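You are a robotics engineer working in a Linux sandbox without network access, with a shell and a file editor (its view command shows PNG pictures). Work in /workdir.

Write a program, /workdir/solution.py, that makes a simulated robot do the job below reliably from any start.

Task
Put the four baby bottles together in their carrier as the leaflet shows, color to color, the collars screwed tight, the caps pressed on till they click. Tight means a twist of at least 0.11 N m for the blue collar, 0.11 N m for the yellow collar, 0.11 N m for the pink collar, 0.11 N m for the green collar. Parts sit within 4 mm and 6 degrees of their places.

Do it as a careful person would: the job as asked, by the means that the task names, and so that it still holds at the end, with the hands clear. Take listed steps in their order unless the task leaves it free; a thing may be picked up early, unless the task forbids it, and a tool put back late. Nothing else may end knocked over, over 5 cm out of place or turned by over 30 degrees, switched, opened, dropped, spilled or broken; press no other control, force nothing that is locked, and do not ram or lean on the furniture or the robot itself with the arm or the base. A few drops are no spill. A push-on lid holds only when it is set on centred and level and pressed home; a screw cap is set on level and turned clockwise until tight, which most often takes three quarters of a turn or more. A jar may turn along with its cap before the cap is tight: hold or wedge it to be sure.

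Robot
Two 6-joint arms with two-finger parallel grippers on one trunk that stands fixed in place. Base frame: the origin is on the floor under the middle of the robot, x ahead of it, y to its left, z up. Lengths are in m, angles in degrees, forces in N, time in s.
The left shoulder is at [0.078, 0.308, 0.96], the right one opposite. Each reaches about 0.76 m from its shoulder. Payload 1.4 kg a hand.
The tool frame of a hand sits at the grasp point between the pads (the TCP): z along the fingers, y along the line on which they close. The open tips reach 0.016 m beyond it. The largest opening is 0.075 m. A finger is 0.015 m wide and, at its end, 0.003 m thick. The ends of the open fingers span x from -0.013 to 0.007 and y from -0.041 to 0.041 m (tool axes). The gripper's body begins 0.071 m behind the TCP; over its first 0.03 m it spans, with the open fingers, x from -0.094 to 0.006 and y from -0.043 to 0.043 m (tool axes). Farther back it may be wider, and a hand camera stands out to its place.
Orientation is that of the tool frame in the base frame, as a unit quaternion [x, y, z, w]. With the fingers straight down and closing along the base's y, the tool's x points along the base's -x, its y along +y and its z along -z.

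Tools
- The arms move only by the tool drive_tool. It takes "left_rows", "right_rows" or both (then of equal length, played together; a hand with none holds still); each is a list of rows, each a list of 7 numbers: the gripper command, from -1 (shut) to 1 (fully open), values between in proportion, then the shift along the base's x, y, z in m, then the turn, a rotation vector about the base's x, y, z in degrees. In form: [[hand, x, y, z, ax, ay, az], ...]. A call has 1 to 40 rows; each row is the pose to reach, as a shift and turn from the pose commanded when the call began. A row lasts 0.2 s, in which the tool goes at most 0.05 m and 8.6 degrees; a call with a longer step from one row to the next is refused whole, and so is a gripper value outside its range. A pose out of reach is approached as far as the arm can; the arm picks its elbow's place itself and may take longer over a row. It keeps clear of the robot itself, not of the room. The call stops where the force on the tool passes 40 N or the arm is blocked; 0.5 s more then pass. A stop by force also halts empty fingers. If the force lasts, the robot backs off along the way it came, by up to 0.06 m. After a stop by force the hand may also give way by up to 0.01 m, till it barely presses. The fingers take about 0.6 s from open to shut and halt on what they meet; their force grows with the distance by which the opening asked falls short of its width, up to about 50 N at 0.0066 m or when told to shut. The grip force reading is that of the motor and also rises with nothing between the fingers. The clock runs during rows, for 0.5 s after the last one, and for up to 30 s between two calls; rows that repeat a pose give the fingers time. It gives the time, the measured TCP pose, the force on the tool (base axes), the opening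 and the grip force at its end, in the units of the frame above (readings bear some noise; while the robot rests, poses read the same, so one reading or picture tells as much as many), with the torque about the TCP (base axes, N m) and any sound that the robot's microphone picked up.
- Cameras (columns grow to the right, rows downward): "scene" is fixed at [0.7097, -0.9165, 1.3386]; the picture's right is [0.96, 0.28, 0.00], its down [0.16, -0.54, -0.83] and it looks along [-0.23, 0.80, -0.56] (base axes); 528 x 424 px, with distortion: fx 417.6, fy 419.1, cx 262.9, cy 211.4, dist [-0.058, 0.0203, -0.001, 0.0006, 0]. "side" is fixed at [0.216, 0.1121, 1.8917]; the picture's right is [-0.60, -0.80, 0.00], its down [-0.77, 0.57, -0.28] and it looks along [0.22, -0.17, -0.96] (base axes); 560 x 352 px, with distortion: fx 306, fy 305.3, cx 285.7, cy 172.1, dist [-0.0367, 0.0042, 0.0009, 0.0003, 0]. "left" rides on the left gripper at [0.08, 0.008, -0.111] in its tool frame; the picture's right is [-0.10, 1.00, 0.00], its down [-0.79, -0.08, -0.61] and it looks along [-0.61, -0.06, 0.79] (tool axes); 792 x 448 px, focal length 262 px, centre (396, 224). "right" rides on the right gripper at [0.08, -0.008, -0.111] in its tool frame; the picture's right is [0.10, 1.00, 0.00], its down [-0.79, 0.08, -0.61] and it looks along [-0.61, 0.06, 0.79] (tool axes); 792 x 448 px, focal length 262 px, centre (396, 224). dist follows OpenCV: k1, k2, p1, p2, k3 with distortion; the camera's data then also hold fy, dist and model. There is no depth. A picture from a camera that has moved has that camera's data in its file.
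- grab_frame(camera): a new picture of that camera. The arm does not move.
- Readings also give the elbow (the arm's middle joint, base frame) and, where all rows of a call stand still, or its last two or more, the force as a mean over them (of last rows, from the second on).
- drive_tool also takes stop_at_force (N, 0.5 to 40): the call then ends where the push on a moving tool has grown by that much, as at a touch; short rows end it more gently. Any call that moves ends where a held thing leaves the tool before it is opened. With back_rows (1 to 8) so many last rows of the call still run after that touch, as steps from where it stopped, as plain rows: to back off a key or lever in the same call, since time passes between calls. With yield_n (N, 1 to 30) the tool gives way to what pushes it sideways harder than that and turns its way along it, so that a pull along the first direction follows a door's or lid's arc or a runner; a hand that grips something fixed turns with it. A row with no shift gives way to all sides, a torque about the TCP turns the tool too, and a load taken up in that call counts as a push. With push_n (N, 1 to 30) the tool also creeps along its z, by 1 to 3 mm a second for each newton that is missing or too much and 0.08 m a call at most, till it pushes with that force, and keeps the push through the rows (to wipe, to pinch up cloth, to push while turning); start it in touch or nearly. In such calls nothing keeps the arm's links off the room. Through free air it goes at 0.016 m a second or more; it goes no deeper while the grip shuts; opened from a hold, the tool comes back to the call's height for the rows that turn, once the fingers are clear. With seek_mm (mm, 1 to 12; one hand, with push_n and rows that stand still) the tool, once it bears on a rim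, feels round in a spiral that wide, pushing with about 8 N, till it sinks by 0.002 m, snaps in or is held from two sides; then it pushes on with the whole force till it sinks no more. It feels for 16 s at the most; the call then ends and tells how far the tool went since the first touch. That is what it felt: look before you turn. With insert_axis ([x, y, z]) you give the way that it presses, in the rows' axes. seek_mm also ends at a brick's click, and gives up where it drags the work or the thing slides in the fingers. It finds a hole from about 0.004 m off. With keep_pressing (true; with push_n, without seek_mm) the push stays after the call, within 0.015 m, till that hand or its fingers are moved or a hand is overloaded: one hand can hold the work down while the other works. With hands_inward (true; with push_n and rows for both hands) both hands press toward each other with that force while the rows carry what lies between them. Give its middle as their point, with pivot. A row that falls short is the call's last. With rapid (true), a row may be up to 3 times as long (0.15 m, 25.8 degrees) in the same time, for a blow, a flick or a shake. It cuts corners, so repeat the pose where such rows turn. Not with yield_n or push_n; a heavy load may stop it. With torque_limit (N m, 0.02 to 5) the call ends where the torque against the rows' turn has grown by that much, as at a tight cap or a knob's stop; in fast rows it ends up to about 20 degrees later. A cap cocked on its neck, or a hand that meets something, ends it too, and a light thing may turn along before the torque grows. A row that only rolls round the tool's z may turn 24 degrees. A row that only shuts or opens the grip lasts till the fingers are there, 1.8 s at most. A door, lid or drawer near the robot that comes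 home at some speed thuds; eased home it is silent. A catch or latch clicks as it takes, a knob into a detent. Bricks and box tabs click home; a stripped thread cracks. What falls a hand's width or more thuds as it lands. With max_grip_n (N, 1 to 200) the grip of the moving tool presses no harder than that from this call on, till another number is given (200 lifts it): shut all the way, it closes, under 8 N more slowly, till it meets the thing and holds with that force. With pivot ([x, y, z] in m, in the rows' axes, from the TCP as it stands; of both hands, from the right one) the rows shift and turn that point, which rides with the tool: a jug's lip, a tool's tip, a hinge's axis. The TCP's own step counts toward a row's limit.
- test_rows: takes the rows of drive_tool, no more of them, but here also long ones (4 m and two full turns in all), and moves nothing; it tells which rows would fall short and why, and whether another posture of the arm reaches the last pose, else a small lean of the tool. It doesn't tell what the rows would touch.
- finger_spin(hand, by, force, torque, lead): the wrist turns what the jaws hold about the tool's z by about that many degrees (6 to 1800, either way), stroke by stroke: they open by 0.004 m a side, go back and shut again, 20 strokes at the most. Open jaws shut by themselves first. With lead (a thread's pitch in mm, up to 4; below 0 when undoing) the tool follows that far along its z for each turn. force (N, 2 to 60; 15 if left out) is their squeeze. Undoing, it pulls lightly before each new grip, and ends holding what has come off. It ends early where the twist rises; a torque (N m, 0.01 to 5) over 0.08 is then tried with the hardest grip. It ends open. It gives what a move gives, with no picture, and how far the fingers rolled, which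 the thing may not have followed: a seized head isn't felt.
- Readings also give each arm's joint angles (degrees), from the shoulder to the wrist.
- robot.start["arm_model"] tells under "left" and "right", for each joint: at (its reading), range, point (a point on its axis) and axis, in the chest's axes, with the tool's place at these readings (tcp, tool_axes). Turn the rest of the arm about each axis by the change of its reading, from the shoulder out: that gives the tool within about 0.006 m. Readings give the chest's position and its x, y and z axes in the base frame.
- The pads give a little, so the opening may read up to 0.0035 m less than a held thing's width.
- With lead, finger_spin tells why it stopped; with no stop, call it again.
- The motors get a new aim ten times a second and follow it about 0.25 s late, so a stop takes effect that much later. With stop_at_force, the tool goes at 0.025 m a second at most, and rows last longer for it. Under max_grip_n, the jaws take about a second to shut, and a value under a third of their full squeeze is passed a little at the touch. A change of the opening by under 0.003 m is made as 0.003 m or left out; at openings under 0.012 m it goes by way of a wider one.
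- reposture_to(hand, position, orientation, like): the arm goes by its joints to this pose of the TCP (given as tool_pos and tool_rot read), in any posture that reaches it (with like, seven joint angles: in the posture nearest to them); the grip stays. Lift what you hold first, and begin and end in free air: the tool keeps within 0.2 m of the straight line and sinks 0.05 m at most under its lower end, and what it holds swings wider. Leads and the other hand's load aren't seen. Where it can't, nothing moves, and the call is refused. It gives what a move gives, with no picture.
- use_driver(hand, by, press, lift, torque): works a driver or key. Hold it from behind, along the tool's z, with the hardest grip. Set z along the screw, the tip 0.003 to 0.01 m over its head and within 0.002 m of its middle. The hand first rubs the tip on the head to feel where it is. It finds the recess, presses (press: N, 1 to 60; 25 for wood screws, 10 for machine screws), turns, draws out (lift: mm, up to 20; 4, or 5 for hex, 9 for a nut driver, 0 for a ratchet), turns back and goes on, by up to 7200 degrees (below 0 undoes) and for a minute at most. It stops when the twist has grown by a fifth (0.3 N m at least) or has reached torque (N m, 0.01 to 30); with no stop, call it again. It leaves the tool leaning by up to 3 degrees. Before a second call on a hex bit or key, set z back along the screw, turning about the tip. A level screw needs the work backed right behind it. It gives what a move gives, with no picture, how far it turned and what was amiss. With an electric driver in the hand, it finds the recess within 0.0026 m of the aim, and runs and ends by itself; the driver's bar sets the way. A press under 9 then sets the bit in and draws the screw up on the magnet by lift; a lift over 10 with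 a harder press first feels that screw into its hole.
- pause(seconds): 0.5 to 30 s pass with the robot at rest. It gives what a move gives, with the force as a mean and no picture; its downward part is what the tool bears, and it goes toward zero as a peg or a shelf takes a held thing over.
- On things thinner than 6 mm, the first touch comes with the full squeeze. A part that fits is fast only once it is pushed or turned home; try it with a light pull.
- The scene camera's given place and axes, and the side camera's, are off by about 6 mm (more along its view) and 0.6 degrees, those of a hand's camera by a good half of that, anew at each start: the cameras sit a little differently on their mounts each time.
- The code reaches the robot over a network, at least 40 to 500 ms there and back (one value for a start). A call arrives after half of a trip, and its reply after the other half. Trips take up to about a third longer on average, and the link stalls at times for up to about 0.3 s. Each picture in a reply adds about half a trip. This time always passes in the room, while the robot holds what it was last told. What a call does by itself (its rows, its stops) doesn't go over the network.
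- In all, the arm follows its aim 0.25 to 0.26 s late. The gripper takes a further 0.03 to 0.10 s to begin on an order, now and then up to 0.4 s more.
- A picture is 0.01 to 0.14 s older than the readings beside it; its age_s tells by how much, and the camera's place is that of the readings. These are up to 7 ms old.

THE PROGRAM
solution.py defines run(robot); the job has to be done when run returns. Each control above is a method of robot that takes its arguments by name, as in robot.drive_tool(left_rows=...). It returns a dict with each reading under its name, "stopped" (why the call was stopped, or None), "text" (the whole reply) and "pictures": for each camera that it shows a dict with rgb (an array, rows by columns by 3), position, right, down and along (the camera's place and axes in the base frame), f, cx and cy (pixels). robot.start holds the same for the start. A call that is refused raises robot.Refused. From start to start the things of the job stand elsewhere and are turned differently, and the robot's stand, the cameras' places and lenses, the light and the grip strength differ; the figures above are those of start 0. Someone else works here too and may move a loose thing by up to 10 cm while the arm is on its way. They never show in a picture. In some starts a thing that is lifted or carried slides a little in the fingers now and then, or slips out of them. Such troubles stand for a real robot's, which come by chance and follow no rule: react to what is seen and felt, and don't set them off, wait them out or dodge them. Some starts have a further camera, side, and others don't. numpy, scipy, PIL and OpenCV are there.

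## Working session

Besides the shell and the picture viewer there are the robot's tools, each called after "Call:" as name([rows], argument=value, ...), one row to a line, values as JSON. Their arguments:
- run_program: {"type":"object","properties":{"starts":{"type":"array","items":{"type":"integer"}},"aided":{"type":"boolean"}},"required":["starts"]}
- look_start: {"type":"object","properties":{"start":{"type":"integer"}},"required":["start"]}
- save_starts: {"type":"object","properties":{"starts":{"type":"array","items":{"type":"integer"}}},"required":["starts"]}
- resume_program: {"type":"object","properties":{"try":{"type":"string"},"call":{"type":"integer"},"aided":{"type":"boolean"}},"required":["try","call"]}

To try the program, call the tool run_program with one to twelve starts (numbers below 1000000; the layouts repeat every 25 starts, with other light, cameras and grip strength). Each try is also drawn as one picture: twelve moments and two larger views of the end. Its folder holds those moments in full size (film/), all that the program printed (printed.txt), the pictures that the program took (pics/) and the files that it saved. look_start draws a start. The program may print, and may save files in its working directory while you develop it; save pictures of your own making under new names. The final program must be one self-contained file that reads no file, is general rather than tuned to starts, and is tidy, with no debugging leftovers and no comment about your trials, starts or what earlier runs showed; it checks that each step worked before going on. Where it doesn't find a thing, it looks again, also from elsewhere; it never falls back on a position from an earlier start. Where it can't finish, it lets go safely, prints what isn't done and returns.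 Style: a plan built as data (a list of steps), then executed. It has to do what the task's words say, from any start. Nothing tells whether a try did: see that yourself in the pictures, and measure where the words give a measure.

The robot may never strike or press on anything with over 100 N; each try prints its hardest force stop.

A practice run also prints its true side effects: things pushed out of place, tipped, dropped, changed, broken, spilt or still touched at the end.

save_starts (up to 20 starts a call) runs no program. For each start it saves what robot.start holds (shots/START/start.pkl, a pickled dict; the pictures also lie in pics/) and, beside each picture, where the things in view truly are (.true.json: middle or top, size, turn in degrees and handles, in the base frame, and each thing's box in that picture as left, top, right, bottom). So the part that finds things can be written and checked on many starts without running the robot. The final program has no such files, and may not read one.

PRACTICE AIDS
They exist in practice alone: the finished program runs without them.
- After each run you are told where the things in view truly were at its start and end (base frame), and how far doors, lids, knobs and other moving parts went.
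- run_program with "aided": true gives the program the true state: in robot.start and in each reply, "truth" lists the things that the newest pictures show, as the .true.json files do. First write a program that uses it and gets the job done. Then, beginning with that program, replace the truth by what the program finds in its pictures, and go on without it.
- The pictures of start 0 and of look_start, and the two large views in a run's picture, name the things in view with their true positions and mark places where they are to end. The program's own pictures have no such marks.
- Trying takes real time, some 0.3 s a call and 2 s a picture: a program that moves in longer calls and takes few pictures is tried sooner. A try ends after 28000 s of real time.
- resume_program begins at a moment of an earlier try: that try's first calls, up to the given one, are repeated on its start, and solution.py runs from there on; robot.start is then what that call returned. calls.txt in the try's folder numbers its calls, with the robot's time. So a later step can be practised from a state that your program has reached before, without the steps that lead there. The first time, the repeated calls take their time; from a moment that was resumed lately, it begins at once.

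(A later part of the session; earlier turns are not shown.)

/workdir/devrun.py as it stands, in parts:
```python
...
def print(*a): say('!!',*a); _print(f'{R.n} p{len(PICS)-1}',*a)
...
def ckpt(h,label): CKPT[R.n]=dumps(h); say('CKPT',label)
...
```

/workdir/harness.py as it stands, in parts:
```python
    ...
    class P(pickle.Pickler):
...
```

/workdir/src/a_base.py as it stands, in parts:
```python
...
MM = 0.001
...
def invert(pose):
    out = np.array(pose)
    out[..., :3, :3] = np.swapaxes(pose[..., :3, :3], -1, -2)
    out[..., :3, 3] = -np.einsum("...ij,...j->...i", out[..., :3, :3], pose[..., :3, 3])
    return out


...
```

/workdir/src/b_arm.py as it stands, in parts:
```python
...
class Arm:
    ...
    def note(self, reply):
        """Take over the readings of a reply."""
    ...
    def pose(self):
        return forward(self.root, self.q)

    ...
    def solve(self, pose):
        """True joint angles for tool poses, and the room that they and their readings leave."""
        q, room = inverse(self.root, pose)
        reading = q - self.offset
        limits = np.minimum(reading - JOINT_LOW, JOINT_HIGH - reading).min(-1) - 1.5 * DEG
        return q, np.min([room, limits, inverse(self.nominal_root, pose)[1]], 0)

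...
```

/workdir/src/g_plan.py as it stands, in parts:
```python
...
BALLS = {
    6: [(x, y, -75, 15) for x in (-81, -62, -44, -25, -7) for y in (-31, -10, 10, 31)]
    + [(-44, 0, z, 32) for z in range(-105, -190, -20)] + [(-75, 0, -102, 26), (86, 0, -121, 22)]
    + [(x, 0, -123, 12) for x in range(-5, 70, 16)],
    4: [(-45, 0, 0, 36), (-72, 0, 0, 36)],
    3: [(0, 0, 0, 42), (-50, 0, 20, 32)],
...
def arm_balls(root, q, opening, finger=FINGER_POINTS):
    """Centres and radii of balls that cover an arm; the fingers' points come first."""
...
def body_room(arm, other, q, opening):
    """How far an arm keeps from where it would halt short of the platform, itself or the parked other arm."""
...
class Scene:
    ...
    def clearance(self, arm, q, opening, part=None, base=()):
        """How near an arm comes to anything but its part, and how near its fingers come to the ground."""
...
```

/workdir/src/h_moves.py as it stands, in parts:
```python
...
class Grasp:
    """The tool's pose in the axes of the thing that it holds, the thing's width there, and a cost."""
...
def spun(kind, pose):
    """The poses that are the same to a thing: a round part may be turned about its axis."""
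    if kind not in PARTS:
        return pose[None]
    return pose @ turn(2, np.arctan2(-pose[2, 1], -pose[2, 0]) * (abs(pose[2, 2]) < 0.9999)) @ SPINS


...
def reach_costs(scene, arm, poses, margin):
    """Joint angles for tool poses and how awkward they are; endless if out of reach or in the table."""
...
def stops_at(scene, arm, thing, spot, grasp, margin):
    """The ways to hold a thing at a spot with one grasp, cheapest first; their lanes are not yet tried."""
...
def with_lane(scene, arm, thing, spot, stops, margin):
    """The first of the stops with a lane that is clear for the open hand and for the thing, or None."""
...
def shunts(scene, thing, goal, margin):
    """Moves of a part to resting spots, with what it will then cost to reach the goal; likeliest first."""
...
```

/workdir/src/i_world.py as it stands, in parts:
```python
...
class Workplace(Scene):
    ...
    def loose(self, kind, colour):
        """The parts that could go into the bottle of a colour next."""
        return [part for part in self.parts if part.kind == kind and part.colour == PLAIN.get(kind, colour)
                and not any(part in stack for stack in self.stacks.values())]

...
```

```bash
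cd /workdir; sed -n '/CKPT put tube blue/,/CKPT put nipple yellow/p' runs/026_start111/detail.txt | cut -c1-170 | grep -v "p107    s" 
```

```text
149 t297 p51 CKPT put tube blue
149 t297 p51   take teal tube left cost2.2 w20 lean-30 at[385.1  93.5 757.2] tilt77 lane[ 0.  0. 96.] open29
152 t304 p52    sight teal tube s0.74 n156 p0.96 d[-0.8 -0.2 -1.2] a0.9 T[-0.8  0.3  0. ] tilt 77/77
155 t311 p52    slid miss[ 0.7  2.2 -0.6] F[-0.3  0.2  1. ]
157 t315 p52    shut 18.0 f12.8 z776.1
159 t318 p53    hold teal tube s0.69 n50 p0.47 d[-2.2  0.1  5.1] a0.7 T[ 0.8 -0.  -2.5] tilt 77/77
159 t318 p53   lay teal tube at[319.5  22.7 765.6]
161 t324 p54    hold teal tube s0.54 n49 p0.80 d[-0.3 -0.2  0.2] a0.2 T[-0.3  1.8 -1.1] tilt 1/1 MULTI
161 t324 p54    sight white carrier s0.62 n957 p0.72 d[ 1.8 -1.7 -0.2] a0.6 T[ 2.7 -1.1 -2.1] tilt 1/0
163 t328 p55    hold teal tube s0.64 n50 p0.92 d[ 0.4 -0.1  0.1] a0.4 T[ 0.6 -0.5 -0.4] tilt 0/1
163 t328 p55    sight white carrier s0.63 n855 p1.01 d[-1.  -1.2  2.4] a0.4 T[ 1.7 -2.3  0.3] tilt 0/0
166 t334 p55    slid miss[0.9 1.2 3.5] F[-0.2 -0.9  3.3]
169 t339 p56    sight blue bottle s0.54 n120 p1.01 d[0.6 3.9 0.3] a0.2 T[ 0.2  1.9 -0.4] tilt 0/0
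169 t339 p56    sits teal tube True s0.59 n93 miss[ 0.3 -0.3  1.2] a0.6 T[0.9 0.6 1.3] tilt 1/0
169 t339 p56 CKPT put tube yellow
169 t339 p56   take teal tube left cost2.7 w20 lean68 at[615.3 111.7 758.5] tilt79 lane[ 0.  0. 56.] open36
172 t348 p57    sight teal tube s0.78 n135 p0.91 d[ 1.8 -0.   0.2] a0.2 T[2.2 0.7 0.7] tilt 79/79
175 t354 p57    slid miss[-0.8  1.7 -2.4] F[ 0.9 -0.4  1.9]
177 t358 p57    shut 18.3 f13.6 z774.0
179 t360 p58    hold teal tube s0.67 n122 p0.86 d[ 1.5 -2.   1. ] a2.9 T[ 2.4 -1.3  0.8] tilt 79/79
179 t360 p58   lay teal tube at[338.6 -60.1 768.4]
181 t366 p59    hold teal tube s0.65 n122 p0.64 d[-0.4 -0.   0.4] a1.1 T[ 0.4 -0.8 -0.5] tilt 1/1
181 t366 p59    sight white carrier s0.58 n176 p0.00 d[-0.8  2.7 -0.4] a0.3 T[ 0.9  0.4 -0.1] tilt 0/0
183 t369 p60    hold teal tube s0.63 n95 p0.64 d[-0.2 -0.   0.4] a0.2 T[ 1.7 -2.9 -0.6] tilt 0/1
183 t369 p60    sight yellow bottle s0.49 n123 p0.94 d[ 0.4 -3.3 -0.1] a0.0 T[ 0.2 -1.5 -0.6] tilt 0/0
186 t376 p60    slid miss[ 2.5 -2.2  4. ] F[-1.1  0.1  3.2]
189 t381 p61    sits teal tube False s0.00 n0 miss[-0.  0.  0.] a0.0 T[ 0.2 -0.5 -0. ] tilt 0/0
195 t393 p64    sight yellow bottle s0.62 n417 p0.94 d[-0.6  1.6 -0.3] a0.4 T[-0.3  0.1 -0.8] tilt 0/0
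195 t393 p64    sits teal tube True s0.60 n317 miss[ 0.8  0.8 -0.5] a1.1 T[ 0.7  0.5 -0.8] tilt 1/0
195 t393 p64 CKPT put tube pink
195 t393 p64   take teal tube left cost4.7 w20 lean82 at[519.1  95.3 756.5] tilt77 lane[ 0.  0. 56.] open36
197 t396 p65    sight teal tube s0.72 n120 p0.83 d[ 2.   1.3 -0.1] a2.0 T[ 3.  -0.4 -0.6] tilt 78/77
200 t402 p65    slid miss[ 0.  -1.1  0.8] F[-0.5  0.3  1. ]
201 t405 p65    shut 18.3 f11.6 z774.4
203 t407 p66    hold teal tube s0.73 n114 p0.34 d[0.6 0.  1.5] a0.4 T[3.3 0.3 0.1] tilt 78/77
203 t407 p66   lay teal tube at[ 353.1 -138.4  768.5]
205 t412 p67    hold teal tube s0.75 n114 p0.43 d[ 0.1  0.  -0.1] a0.3 T[ 0.2 -0.9  1.2] tilt 1/1
207 t415 p68    hold teal tube s0.67 n88 p0.33 d[-0.2 -0.1  0.2] a0.2 T[ 0.3 -2.6  1.4] tilt 0/1
207 t415 p68    sight pink bottle s0.50 n68 p1.00 d[ 0.8 -3.   0.7] a0.1 T[ 0.8 -3.2  0.7] tilt 0/0
210 t422 p68    slid miss[ 0.8 -0.2  4.8] F[-0.5  1.3  2.6]
213 t426 p69    sits teal tube False s0.00 n0 miss[ 0. -0.  0.] a0.0 T[ 0.8 -2.2  1.3] tilt 0/0
219 t437 p72    sight pink bottle s0.60 n415 p0.95 d[ 0.1  2.9 -1. ] a0.1 T[ 0.9 -0.2 -0.3] tilt 0/0
219 t437 p72    sits teal tube True s0.64 n293 miss[ 0.3 -0.4 -0.5] a1.2 T[ 0.5  0.3 -0.2] tilt 1/0
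219 t437 p72 CKPT put tube green
219 t437 p72   take teal tube left cost3.0 w36 lean98 at[523.8 209.7 760.7] tilt82 lane[ 0.  0. 40.] open52
221 t443 p73    sight teal tube s0.80 n128 p0.73 d[ 1.9 -1.8 -0.3] a0.9 T[ 1.8 -2.1 -0.5] tilt 83/82
224 t449 p73    slid miss[-0.7  1.7 -0.9] F[ 1.  -0.7  0.9]
226 t454 p73    shut 34.8 f9.8 z771.0
228 t455 p74    hold teal tube s0.77 n105 p0.10 d[-1.4  0.1 -0.3] a0.3 T[ 2.5 -1.8  0.7] tilt 83/82
228 t455 p74   lay teal tube at[420.  191.6 752.7]
230 t460 p75    hold teal tube s0.73 n105 p0.39 d[ 0.4  0.  -0.4] a0.2 T[ 1.1  0.3 -0.4] tilt 82/80
233 t466 p75    slid miss[-1.8 -0.2 -0.6] F[0.  0.  1.8]
236 t470 p76    sight teal tube s0.73 n129 p0.56 d[-2.1 -1.1 -0.2] a2.4 T[ 0.9 -2.1 -0.5] tilt 84/82
236 t470 p76   take teal tube left cost0.6 w20 lean45 at[417.9 246.9 760.7] tilt82 lane[ 0.  0. 40.] open36
238 t474 p77    sight teal tube s0.69 n173 p0.97 d[ 0.2  2.9 -1.2] a1.3 T[ 1.1  0.8 -1.5] tilt 83/82
240 t478 p77    slid miss[-0.7 -0.6 -0.7] F[-0.2 -0.9  1.2]
241 t480 p77    shut 18.3 f10.8 z769.6
243 t482 p78    hold teal tube s0.82 n155 p0.94 d[ 0.2 -2.4  3.7] a3.1 T[ 2.   1.  -3.5] tilt 82/82
243 t482 p78   lay teal tube at[ 372.8 -218.9  769. ]
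245 t490 p79    hold teal tube s0.72 n156 p0.94 d[ 0.1  0.1 -0.4] a0.2 T[-0.4 -0.8  0.9] tilt 0/0
245 t490 p79 !! Could not put the green tube: a straight move leaves the arm's reach.
245 t490 p79 CLEAR
246 t491 p79    shut 18.3 f11.0 z1001.4
249 t503 p79    slid miss[4.3 1.8 1.1] F[-0.5 -0.1  1.4]
251 t506 p79 SURVEY
309 t601 p107 located []
309 t601 p107 CKPT put tube green
309 t601 p107   take teal tube left cost0.8 w20 lean52 at[421.2 244.5 760.7] tilt82 lane[ 0.  0. 40.] open36
311 t618 p108    sight teal tube s0.73 n169 p0.97 d[ 2.8  0.3 -1.6] a0.0 T[ 2.  -0.2 -1.8] tilt 82/82
314 t623 p108    slid miss[-2.6 -0.7  0.1] F[-1.   0.4  2.1]
316 t628 p108    shut 18.0 f12.1 z772.6
318 t630 p109    hold teal tube s0.79 n137 p0.94 d[3.1 3.3 3.8] a3.4 T[ 2.6  1.1 -3. ] tilt 82/82
318 t630 p109   lay teal tube at[ 372.4 -218.3  768.6]
320 t637 p110    hold teal tube s0.70 n137 p0.92 d[-0.1 -0.   0. ] a0.3 T[2.1 0.8 0.9] tilt 0/0
322 t640 p111    hold teal tube s0.67 n103 p0.91 d[ 0.  -0.  -0.2] a0.1 T[ 1.  -2.1  0.7] tilt 0/1
322 t640 p111    sight green bottle s0.65 n136 p0.86 d[-0.6 -1.6  1. ] a0.1 T[-1.1 -0.8  1. ] tilt 0/0
325 t647 p111    slid miss[ 2.6 -1.   3.5] F[-0.5 -1.   2.4]
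328 t651 p112    sits teal tube False s0.00 n0 miss[0. 0. 0.] a0.0 T[-0.1  0.2  1.6] tilt 0/0
334 t660 p115    sight green bottle s0.57 n380 p0.94 d[1.5 0.3 0.5] a0.1 T[ 1.3 -0.5  1.6] tilt 0/0
334 t660 p115    sits teal tube True s0.55 n293 miss[-1.4  0.4  0. ] a1.9 T[1.4 1.9 2.1] tilt 2/0
334 t660 p115 CKPT put nipple blue
334 t660 p115   take beige nipple right cost0.0 w27 lean0 at[ 435.8 -341.   770. ] tilt0 lane[ 0.  0. 48.] open43
338 t670 p116    sight beige nipple s0.55 n121 p1.00 d[0.2 0.2 0.5] a0.1 T[1.  0.2 0.5] tilt 0/0
341 t676 p116    slid miss[-1.7  0.3 -0.5] F[-0.1 -0.3  1.8]
342 t679 p116    shut 26.6 f4.3 z768.2
344 t681 p117    hold beige nipple s0.54 n75 p0.82 d[ 0.2 -0.  -1.6] a1.3 T[-1.3  0.6  2.6] tilt 1/1
344 t681 p117   lay beige nipple at[318.3  22.  868.5]
346 t685 p118    hold beige nipple s0.64 n73 p0.71 d[ 0.8  0.  -0.8] a0.4 T[-2.2 -1.2 -0.3] tilt 1/1
346 t685 p118    sight blue bottle s0.47 n218 p0.83 d[-0.8  0.5  0.1] a0.4 T[-1.4 -0.1 -1.5] tilt 0/0 MULTI
348 t687 p119    hold beige nipple s0.63 n74 p0.74 d[ 0.5 -0.1 -0.6] a0.3 T[-1.4 -1.6  1.6] tilt 0/1
348 t687 p119    sight blue bottle s0.47 n174 p0.83 d[0.9 0.6 0.6] a0.0 T[-0.5  0.6 -0.9] tilt 0/0 MULTI
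351 t694 p119    slid miss[-0.7 -1.6  5.2] F[2.3 4.1 5.2]
354 t698 p120    sight blue bottle s0.57 n177 p0.93 d[-0.4 -0.9  1. ] a0.2 T[-0.9 -0.4  0.1] tilt 0/0
354 t698 p120    sits beige nipple True s0.67 n117 miss[ 0.8 -1.   0. ] a1.2 T[-1.5 -1.   0.3] tilt 1/0
354 t698 p120 CKPT put nipple yellow
```

```bash
cd /workdir; sed -n '1,/CKPT put nipple blue/p' runs/026_start102/detail.txt | cut -c1-170 | grep -v "slid miss\|  shut" | sed -n '/CKPT put tube blue/,$p'
```

```text
145 t308 p49 CKPT put tube blue
145 t308 p49   take teal tube left cost0.1 w20 lean15 at[230.8 296.5 806. ] tilt0 lane[ 0.  0. 72.] open36
147 t313 p50    sight teal tube s0.59 n150 p0.85 d[ 0.6  0.6 -0.1] a0.2 T[-0.6  0.1 -0.1] tilt 0/0
152 t322 p51    hold teal tube s0.69 n135 p0.81 d[-1.4  0.4  2.3] a0.3 T[-0.6 -1.1 -2.9] tilt 1/0
152 t322 p51   lay teal tube at[454.7 102.4 768.8]
154 t326 p52    hold teal tube s0.65 n137 p0.89 d[ 0.9  0.1 -1.4] a0.5 T[-1.   0.5 -0.8] tilt 1/0
154 t326 p52    sight blue bottle s0.69 n199 p0.34 d[-0.3 -0.  -0.8] a0.2 T[-0.7  0.3 -0.5] tilt 0/0
156 t330 p53    hold teal tube s0.61 n89 p0.75 d[0.4 0.  1. ] a1.8 T[-0.7  0.2 -2. ] tilt 3/2
156 t330 p53    sight blue bottle s0.70 n175 p0.79 d[-0.2 -0.3 -0. ] a0.1 T[-0.9  0.1 -0.6] tilt 0/0
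163 t345 p54    sight blue bottle s0.61 n124 p1.00 d[ 0.6  1.3 -0.3] a0.1 T[-0.4  1.4 -0.9] tilt 0/0
163 t345 p54    sits teal tube True s0.53 n109 miss[-0.1 -0.3  0.2] a1.4 T[ 0.6  1.6 -0.1] tilt 1/0
163 t345 p54 CKPT put tube yellow
163 t345 p54   take teal tube left cost1.1 w20 lean-38 at[329.6 505.7 756.8] tilt77 lane[ 0.  0. 40.] open36
165 t350 p55    sight teal tube s0.67 n129 p0.37 d[ 1.9  1.2 -0.3] a0.4 T[ 0.5  0.9 -0.4] tilt 77/77
170 t359 p56    hold teal tube s0.76 n41 p0.30 d[-0.4 -0.   0.7] a0.6 T[-1.   1.8 -0.4] tilt 77/77
170 t359 p56   lay teal tube at[378.2  70.6 768.5]
172 t365 p57    hold teal tube s0.57 n43 p0.91 d[ 0.9 -0.  -0.4] a0.6 T[-2.9 -0.1 -0.2] tilt 1/1 MULTI
172 t365 p57    sight white carrier s0.61 n810 p0.22 d[-1.8 -1.3 -0.7] a0.3 T[-2.4 -0.5 -0.8] tilt 0/0
174 t369 p58    hold teal tube s0.48 n42 p0.91 d[ 0.1 -0.  -0. ] a0.1 T[-1.6 -0.4 -0.3] tilt 0/1 MULTI
174 t369 p58    sight white carrier s0.66 n724 p0.99 d[ 1.5  0.1 -0.3] a0.2 T[-0.9 -0.4 -1. ] tilt 0/0
179 t380 p59    sight yellow bottle s0.43 n121 p1.01 d[-0.2  1.9  0.2] a0.0 T[-1.   1.4 -1.1] tilt 0/0
179 t380 p59    sits teal tube True s0.45 n97 miss[-0.   0.3  1.2] a1.1 T[0.1 1.1 0.6] tilt 1/0
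179 t380 p59 CKPT put tube pink
179 t380 p59   take teal tube left cost4.9 w8 lean-75 at[418.1 315.1 760.7] tilt82 lane[ 0.  0. 64.] open24
181 t395 p60    sight teal tube s0.74 n173 p0.99 d[ 1.4  0.5 -1.1] a0.4 T[ 0.5  0.6 -1.3] tilt 81/82
186 t405 p61    hold teal tube s0.65 n123 p0.89 d[ 0.7  0.3 -0.6] a0.7 T[-0.9 -1.3 -0.4] tilt 82/82
186 t405 p61   lay teal tube at[276.  119.6 743.7]
186 t405 p61 !! Could not put the pink tube: the teal tube cannot be set down as it is held.
186 t405 p61 CLEAR
193 t426 p61 SURVEY
251 t530 p89    sight blue bottle s0.58 n931 p1.00 d[-0.7 -0.8  0.2] a0.6 T[-0.9  1.2 -1.2] tilt 1/0
251 t530 p89    sits teal tube True s0.59 n607 miss[ 0.2  0.3 -0.3] a0.3 T[-0.2  0.9 -1. ] tilt 1/0
251 t530 p89    sight yellow bottle s0.60 n853 p0.97 d[-0.2 -1.3 -1.4] a0.3 T[-1.3  1.8 -1.4] tilt 0/0
251 t530 p89    sits teal tube True s0.56 n589 miss[-0.1  1.  -0.4] a0.8 T[ 0.1  0.9 -1.3] tilt 1/0
251 t530 p89    sight white carrier s0.60 n5369 p0.91 d[-0.   0.1 -0.6] a0.3 T[-0.8  1.5 -0.6] tilt 0/0 MULTI
251 t530 p89    sits pink bottle True s0.66 n1085 miss[-0.  -0.4  0.1] a0.4 T[-0.7 -0.4 -0.8] tilt 0/0
251 t530 p89    sight white carrier s0.60 n5368 p0.90 d[-0.   0.   0.1] a0.2 T[-0.8  1.6 -0.5] tilt 0/0 MULTI
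251 t530 p89    sits green bottle True s0.72 n1054 miss[ 1.2 -0.7  0.2] a0.1 T[-0.4  0.3 -0.8] tilt 0/0
251 t530 p89 located []
251 t530 p89 CKPT put tube green
251 t530 p89   take teal tube left cost2.3 w20 lean75 at[432.3 -57.5 751.7] tilt82 lane[ 0.  0. 48.] open36
253 t548 p90    sight teal tube s0.72 n138 p1.01 d[ 0.1 -2.2  0.2] a0.7 T[-0.6 -0.7 -0.1] tilt 82/82
259 t559 p91    hold teal tube s0.71 n120 p0.84 d[2.5 1.  0.9] a1.0 T[ 0.8 -1.1 -1.6] tilt 82/82
259 t559 p91   lay teal tube at[226.6   6.4 767.6]
261 t564 p92    hold teal tube s0.65 n121 p0.67 d[-0.3 -0.1  1.9] a2.8 T[-1.4 -1.  -1.1] tilt 3/3
263 t568 p93    hold teal tube s0.68 n88 p0.67 d[-0.1 -0.   0.1] a0.8 T[-0.7 -1.2 -1.1] tilt 2/1
263 t568 p93    sight green bottle s0.70 n126 p0.87 d[ 0.9 -0.5 -0.1] a0.3 T[ 0.5 -0.2 -1. ] tilt 0/0
269 t581 p94    sits teal tube False s0.00 n0 miss[-0.  0.  0.] a0.0 T[ 0.4 -0.3 -0.5] tilt 0/0
275 t593 p97    sight green bottle s0.66 n422 p0.92 d[0.6 0.6 0. ] a0.1 T[ 0.   0.4 -1. ] tilt 0/0
275 t593 p97    sits teal tube True s0.49 n318 miss[ 0.4  0.7 -0.4] a1.2 T[ 0.9 -0.4 -0.8] tilt 1/0
275 t593 p97 CKPT put tube pink
275 t593 p97   take teal tube left cost5.7 w8 lean-120 at[220.4 374.9 760.7] tilt82 lane[ 0.  0. 80.] open24
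277 t606 p98    sight teal tube s0.76 n162 p0.96 d[ 1.   1.4 -0.6] a0.4 T[-0.6  1.4 -0.9] tilt 81/82
283 t618 p99    hold teal tube s0.67 n106 p0.84 d[-1.   0.4 -1.3] a1.7 T[-0.7  1.4  1. ] tilt 83/82
283 t618 p99   lay teal tube at[288.  460.4 752.7]
285 t620 p100    hold teal tube s0.70 n106 p0.83 d[-0.2 -0.1  0.7] a0.1 T[-0.7  1.8  0.2] tilt 82/81
290 t628 p101    sight teal tube s0.74 n154 p0.92 d[-5.1  1.  -0.5] a3.7 T[-0.1  2.  -0.8] tilt 83/82
290 t628 p101   take teal tube left cost1.3 w20 lean-45 at[282.9 405.  760.7] tilt82 lane[ 0.  0. 40.] open36
292 t633 p102    sight teal tube s0.75 n151 p0.30 d[ 0.9 -2.2 -1.1] a0.3 T[ 0.8 -0.2 -1.4] tilt 82/82
298 t644 p103    hold teal tube s0.69 n40 p0.15 d[-1.7 -0.   1.5] a0.2 T[-0.3  0.8 -1.1] tilt 82/82
298 t644 p103   lay teal tube at[303.3  38.8 767.8]
300 t650 p104    hold teal tube s0.63 n40 p0.83 d[2.1 0.1 0.9] a2.5 T[-1.6 -0.6 -0.8] tilt 2/1
300 t650 p104    sight pink bottle s0.48 n49 p0.85 d[ 2.8 10.4  0. ] a0.0 T[ 2.1 10.  -0.8] tilt 0/0
302 t652 p105    hold teal tube s0.59 n40 p0.82 d[0.2 0.1 0.1] a0.3 T[-1.2  0.1 -1.2] tilt 0/1 MULTI
302 t652 p105    sight white carrier s0.50 n507 p1.01 d[-0.9 -0.7  0.2] a0.3 T[-1.8  0.9 -0.3] tilt 0/0
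304 t656 p106    hold teal tube s0.51 n39 p0.87 d[ 0.4 -0.   0.2] a0.4 T[ 0.1 -1.8 -0.5] tilt 1/1 MULTI
304 t656 p106    sight white carrier s0.54 n563 p1.00 d[ 1.9 -0.9  1.5] a0.2 T[ 0.2 -0.   1.2] tilt 0/0
308 t666 p107    sight pink bottle s0.38 n148 p1.01 d[-2.4 -6.8  0.4] a0.2 T[0.7 4.1 1.4] tilt 0/0
308 t666 p107    sits teal tube True s0.49 n96 miss[1.1 1.5 0.1] a1.1 T[-0.6  2.3  2.1] tilt 1/0
308 t666 p107 CKPT put nipple blue
```

```bash
cd /workdir; sed -n 60,200p dev.py | head -60; cat > ck.py <<'E'
"""load checkpoints offline: L,H=load('026_start102',604)"""
import pickle,io,zlib,types,sys,os
import numpy as np
np.set_printoptions(precision=1,suppress=True,linewidth=190)
def lib():
    m=types.ModuleType('lib'); sys.modules['lib']=m
    for f in sorted(os.listdir('/workdir/src')):
        if f[1]=='_' and f.endswith('.py'): exec(compile(open('/workdir/src/'+f).read(),'/workdir/src/'+f,'exec'),m.__dict__)
    return m
L=lib()
def load(run,n,robot=None):
    C=pickle.load(open(f'/workdir/runs/{run}/ckpt.pkl','rb'))
    class U(pickle.Unpickler):
        def persistent_load(s,k): return robot if k=='ROBOT' else getattr(L,k)
    return U(io.BytesIO(zlib.decompress(C[n]))).load()
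def log(run): return pickle.load(open(f'/workdir/runs/{run}/log.pkl','rb'))
E
cat > t38.py <<'E'
from ck import *
H=load('026_start102',604); P,R=log('026_start102'); a,o=H.arms
def parts(arm,other,c,opening):
    q=c[None]+arm.offset
    points,radii=L.arm_balls(arm.nominal_root,c[None],opening,L.FINGER_CORNERS)
    gaps=np.linalg.norm(np.maximum(np.abs(points)-L.PLATFORM,0),axis=2)-radii
    k=gaps[0,:-len(L.BALLS[1])].argmin()
    return f'plat {gaps[0,k]*1e3:.0f} k{k} p{points[0,k]*1e3} r{radii[k]*1e3:.0f} room {L.body_room(arm,other,q,opening)[0]*1e3:.0f}'
for n,name,k,r in R:
    if n in (615,616,617,618,629,630,635,638):
        rows=np.array(k['left_rows']); a.note(r)
        print(n,len(rows),'stopped',r['stopped'],'reading',a.reading/L.DEG,parts(a,o,a.reading,a.opening))
        print('   ',[l for l in r['text'].split('\n') if 'reach' in l])
        print('   rows',rows[[0,-1]]*[1,1e3,1e3,1e3,1,1,1])
E
OMP_NUM_THREADS=1 python t38.py
```

```text
    if not grid: return im
    for x in range(-800,900,step):
        cv2.line(o,(int((x-lo[0])*s),0),(int((x-lo[0])*s),9999),(0,255,255),1); cv2.line(o,(0,int((x-lo[1])*s)),(9999,int((x-lo[1])*s)),(0,255,255),1)
    im=cv2.addWeighted(im,.85,o,.15,0)
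    for x in range(-800,900,step*2):
        cv2.putText(im,str(x),(int((x-lo[0])*s),10),0,.35,(0,0,255),1); cv2.putText(im,str(x),(0,int((x-lo[1])*s)),0,.35,(0,0,255),1)
    return im
def things(L,p): return [L.Thing(*x) for x in pickle.load(open(f'runs/{p}/things.pkl','rb'))]
615 8 stopped None reading [-66.1  24.9  97.7  51.8   1.8  26.2] plat 35 k4 p[190.  -24.4 858.6] r0 room 13
    []
   rows [[ -1.    1.    1.6   1.9  -0.3  -0.2   0.7]
 [ -1.  -10.5  -1.6   3.7  -2.1   1.1 -36.1]]
616 8 stopped None reading [-67.4  23.8  99.2  51.2   1.9  37. ] plat 34 k4 p[188.5 -19.3 858.4] r0 room 12
    ["left hand out of reach, approached as far as the arm can: row 4 (row 4: the arm would meet the robot's body; short by 0.002 m and 6.0 degrees)"]
   rows [[ -1.    1.9  -0.1  -1.8   0.4   0.1   0.7]
 [ -1.  -11.4   5.9  -0.   -1.2   1.4 -35.9]]
617 3 stopped None reading [-67.4  26.5 101.3  49.    2.2  37.3] plat 24 k4 p[178.7 -10.4 834.4] r0 room 2
    []
   rows [[-1.   0.8 -0.6  0.4 -0.1 -0.1  0.1]
 [ 0.6  0.8 -0.6  0.4 -0.1 -0.1  0.1]]
618 7 stopped None reading [-67.4  26.5 101.3  49.    2.2  37.3] plat 24 k4 p[178.7 -10.5 834.4] r0 room 2
    ["left hand out of reach, approached as far as the arm can: row 1 (row 1: the arm would meet the robot's body; short by 0.011 m and 2.0 degrees)"]
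   rows [[ 0.6 -1.1  4.3 -9.3  1.5  0.7  0.1]
 [ 0.6  1.2  6.4 52.1  1.5  0.6 -0.3]]
629 8 stopped None reading [-66.1  23.9  94.2  56.7   0.6  26.1] plat 48 k4 p[200.9 -22.7 879.1] r0 room 26
    []
   rows [[ -1.    1.5   1.    3.4  -0.9  -0.6   0.6]
 [ -1.  -10.7  -3.5   7.3  -2.3  -0.1 -36.1]]
630 8 stopped None reading [-68.9  21.9  97.3  56.    0.5  50.8] plat 46 k4 p[199.4 -15.3 878.5] r0 room 24
    ["left hand out of reach, approached as far as the arm can: row 7 (row 7: the arm would meet the robot's body; short by 0.003 m and 9.0 degrees)"]
   rows [[ -1.    1.7   0.6  -3.4   1.    0.4   0.6]
 [ -1.  -12.    5.2   0.5  -0.1   0.4 -36. ]]
635 7 stopped None reading [-62.8  21.   98.2  43.5   5.4   7.3] plat 44 k5 p[196.  -59.2 881.2] r0 room 22
    ["left hand out of reach, approached as far as the arm can: row 3 (row 3: the arm would meet the robot's body; short by 0.005 m and 1.0 degrees)"]
   rows [[   0.6   -5.4   -6.2  -37.3   -0.4    2.2   -0.3]
 [   0.6   -9.9   -0.6 -103.6    3.5    1.9    1. ]]
638 4 stopped None reading [-62.9  30.   87.6  67.1   2.1   2.5] plat 24 k5 p[174.9  -6.1 878.1] r0 room 2
    ["left hand out of reach, approached as far as the arm can: row 1 (row 1: the arm would meet the robot's body; short by 0.009 m and 2.0 degrees)"]
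   rows [[  0.6  -4.1   4.8 -26.6   3.3   1.8   2.7]
 [  0.6  -3.6   6.1 -13.2   3.3   1.8   2.8]]
```

```bash
cd /workdir; cat > t39.py <<'E'
from ck import *
H=load('026_start102',179); P,R=log('026_start102'); a,o=H.arms; w=H.world; MM=L.MM
f=P[61]['fits'][0]; tool=P[61]['pose']@L.invert(P[61]['mount'])
tube=min([t for t in w.parts if t.kind=='tube'],key=lambda t:np.linalg.norm(t.middle-[.418,.315,.76]))
seat=w.seat('tube','pink')
parts=w.loose('tube','pink')
options=[option for part in parts for option in L.islice(L.shunts(w,part,seat,H.margin),8)]
for m,s,on in options: print(f'{m.cost:.1f} w{m.grasp.width*1e3:.0f} onward {on:.1f}',m.thing.middle*1e3,s.pose[:3,3]*1e3,s.pose[:3,2])
first,spot,onward=min(options,key=lambda o:o[0].cost+min(o[2],20))
print('planned'); 
for s in L.stops_at(w,a,tube,spot,first.grasp,4*MM)[:4]:
    q=a.solve(s.pose); print(s.cost,s.opening,q[1]/L.DEG,np.array(w.clearance(a,q[0][None],s.opening,tube))[:,0]*1e3)
a.load=tube; a.hold=L.invert(tool)@f['pose']; tube.pose=f['pose']
g=L.Grasp(L.invert(a.hold),.0076)
print(g.pose*[1,1,1,1e3],first.grasp.pose*[1,1,1,1e3],sep='\n')
poses=L.spun('tube',spot.pose)@g.pose
q,c=L.reach_costs(w,a,poses,-.5*MM); k=np.isfinite(c)
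print(c[k],a.solve(poses)[1][k]/L.DEG,np.array(w.clearance(a,q[k],.0076+.009,tube))*1e3,poses[k][:,2,1])
for m in (4,2,-.5):
    S=L.stops_at(w,a,tube,spot,g,m*MM); print(m,len(S),L.with_lane(w,a,tube,spot,S,m*MM) is not None)
E
OMP_NUM_THREADS=1 python t39.py; grep -n "test_rows" exp*.py | head; grep -n "reposture_to" exp*.py probe*.py | head -5
```

```text
4.9 w8 onward 4.1 [418.1 315.1 760.7] [276.  232.4 743.7] [-0.  -1.   0.1]
5.4 w8 onward 1.2 [418.1 315.1 760.7] [484.9 -35.8 743.7] [-0.9 -0.5  0.1]
4.9 w8 onward inf [418.1 315.1 760.7] [304.2 224.9 743.7] [-0.5 -0.9  0.1]
5.1 w8 onward 2.1 [418.1 315.1 760.7] [247.8 127.1 743.7] [0.5 0.9 0.1]
5.6 w8 onward 2.7 [418.1 315.1 760.7] [247.8 224.9 743.7] [ 0.5 -0.9  0.1]
5.0 w8 onward inf [418.1 315.1 760.7] [324.9 204.2 743.7] [-0.9 -0.5  0.1]
5.5 w8 onward 1.4 [418.1 315.1 760.7] [ 407.8 -112.9  743.7] [0.5 0.9 0.1]
4.9 w8 onward 1.3 [418.1 315.1 760.7] [276.  119.6 743.7] [0.  1.  0.1]
7.9 w8 onward 0.9 [220.9 376.  760.7] [464.2 -15.1 743.7] [-0.5 -0.9  0.1]
6.4 w8 onward inf [220.9 376.  760.7] [324.9 204.2 743.7] [-0.9 -0.5  0.1]
5.8 w8 onward 2.1 [220.9 376.  760.7] [259.8 452.9 752.7] [ 0.5 -0.9  0.1]
5.6 w8 onward 1.4 [220.9 376.  760.7] [288.  460.4 752.7] [-0.  -1.   0.1]
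6.9 w8 onward 3.1 [220.9 376.  760.7] [336.9 375.8 752.7] [-0.9  0.5  0.1]
5.6 w8 onward 5.5 [220.9 376.  760.7] [316.2 452.9 752.7] [-0.5 -0.9  0.1]
planned
0.050953296533178434 0.0236 32.02522229428236 [22.6  2.5]
[[   0.2   -0.1    1.    -5.7]
 [  -0.    -1.    -0.1    0.7]
 [   1.    -0.    -0.2   52.1]
 [   0.     0.     0.  1000. ]]
[[  -0.3    0.    -1.     8.3]
 [   0.     1.     0.     0. ]
 [   1.     0.    -0.3   54.6]
 [   0.     0.     0.  1000. ]]
[0.1 0.1 0.5 1.2 1.  0.4] [29.4 37.9 35.4 31.4 14.3 21.5] [[18.8 17.6  2.9 -5.2 -2.4 15.3]
 [-1.1 -1.5 -2.8 -3.8 -3.8 -2.7]] [ 0.1 -0.1 -0.3 -0.4  0.4  0.2]
4 0 False
2 0 False
-0.5 0 False
exp11.py:15:        try: o=R.r.test_rows(left_rows=rows.tolist()); out.append((mode,q[ok],o['text']))
```

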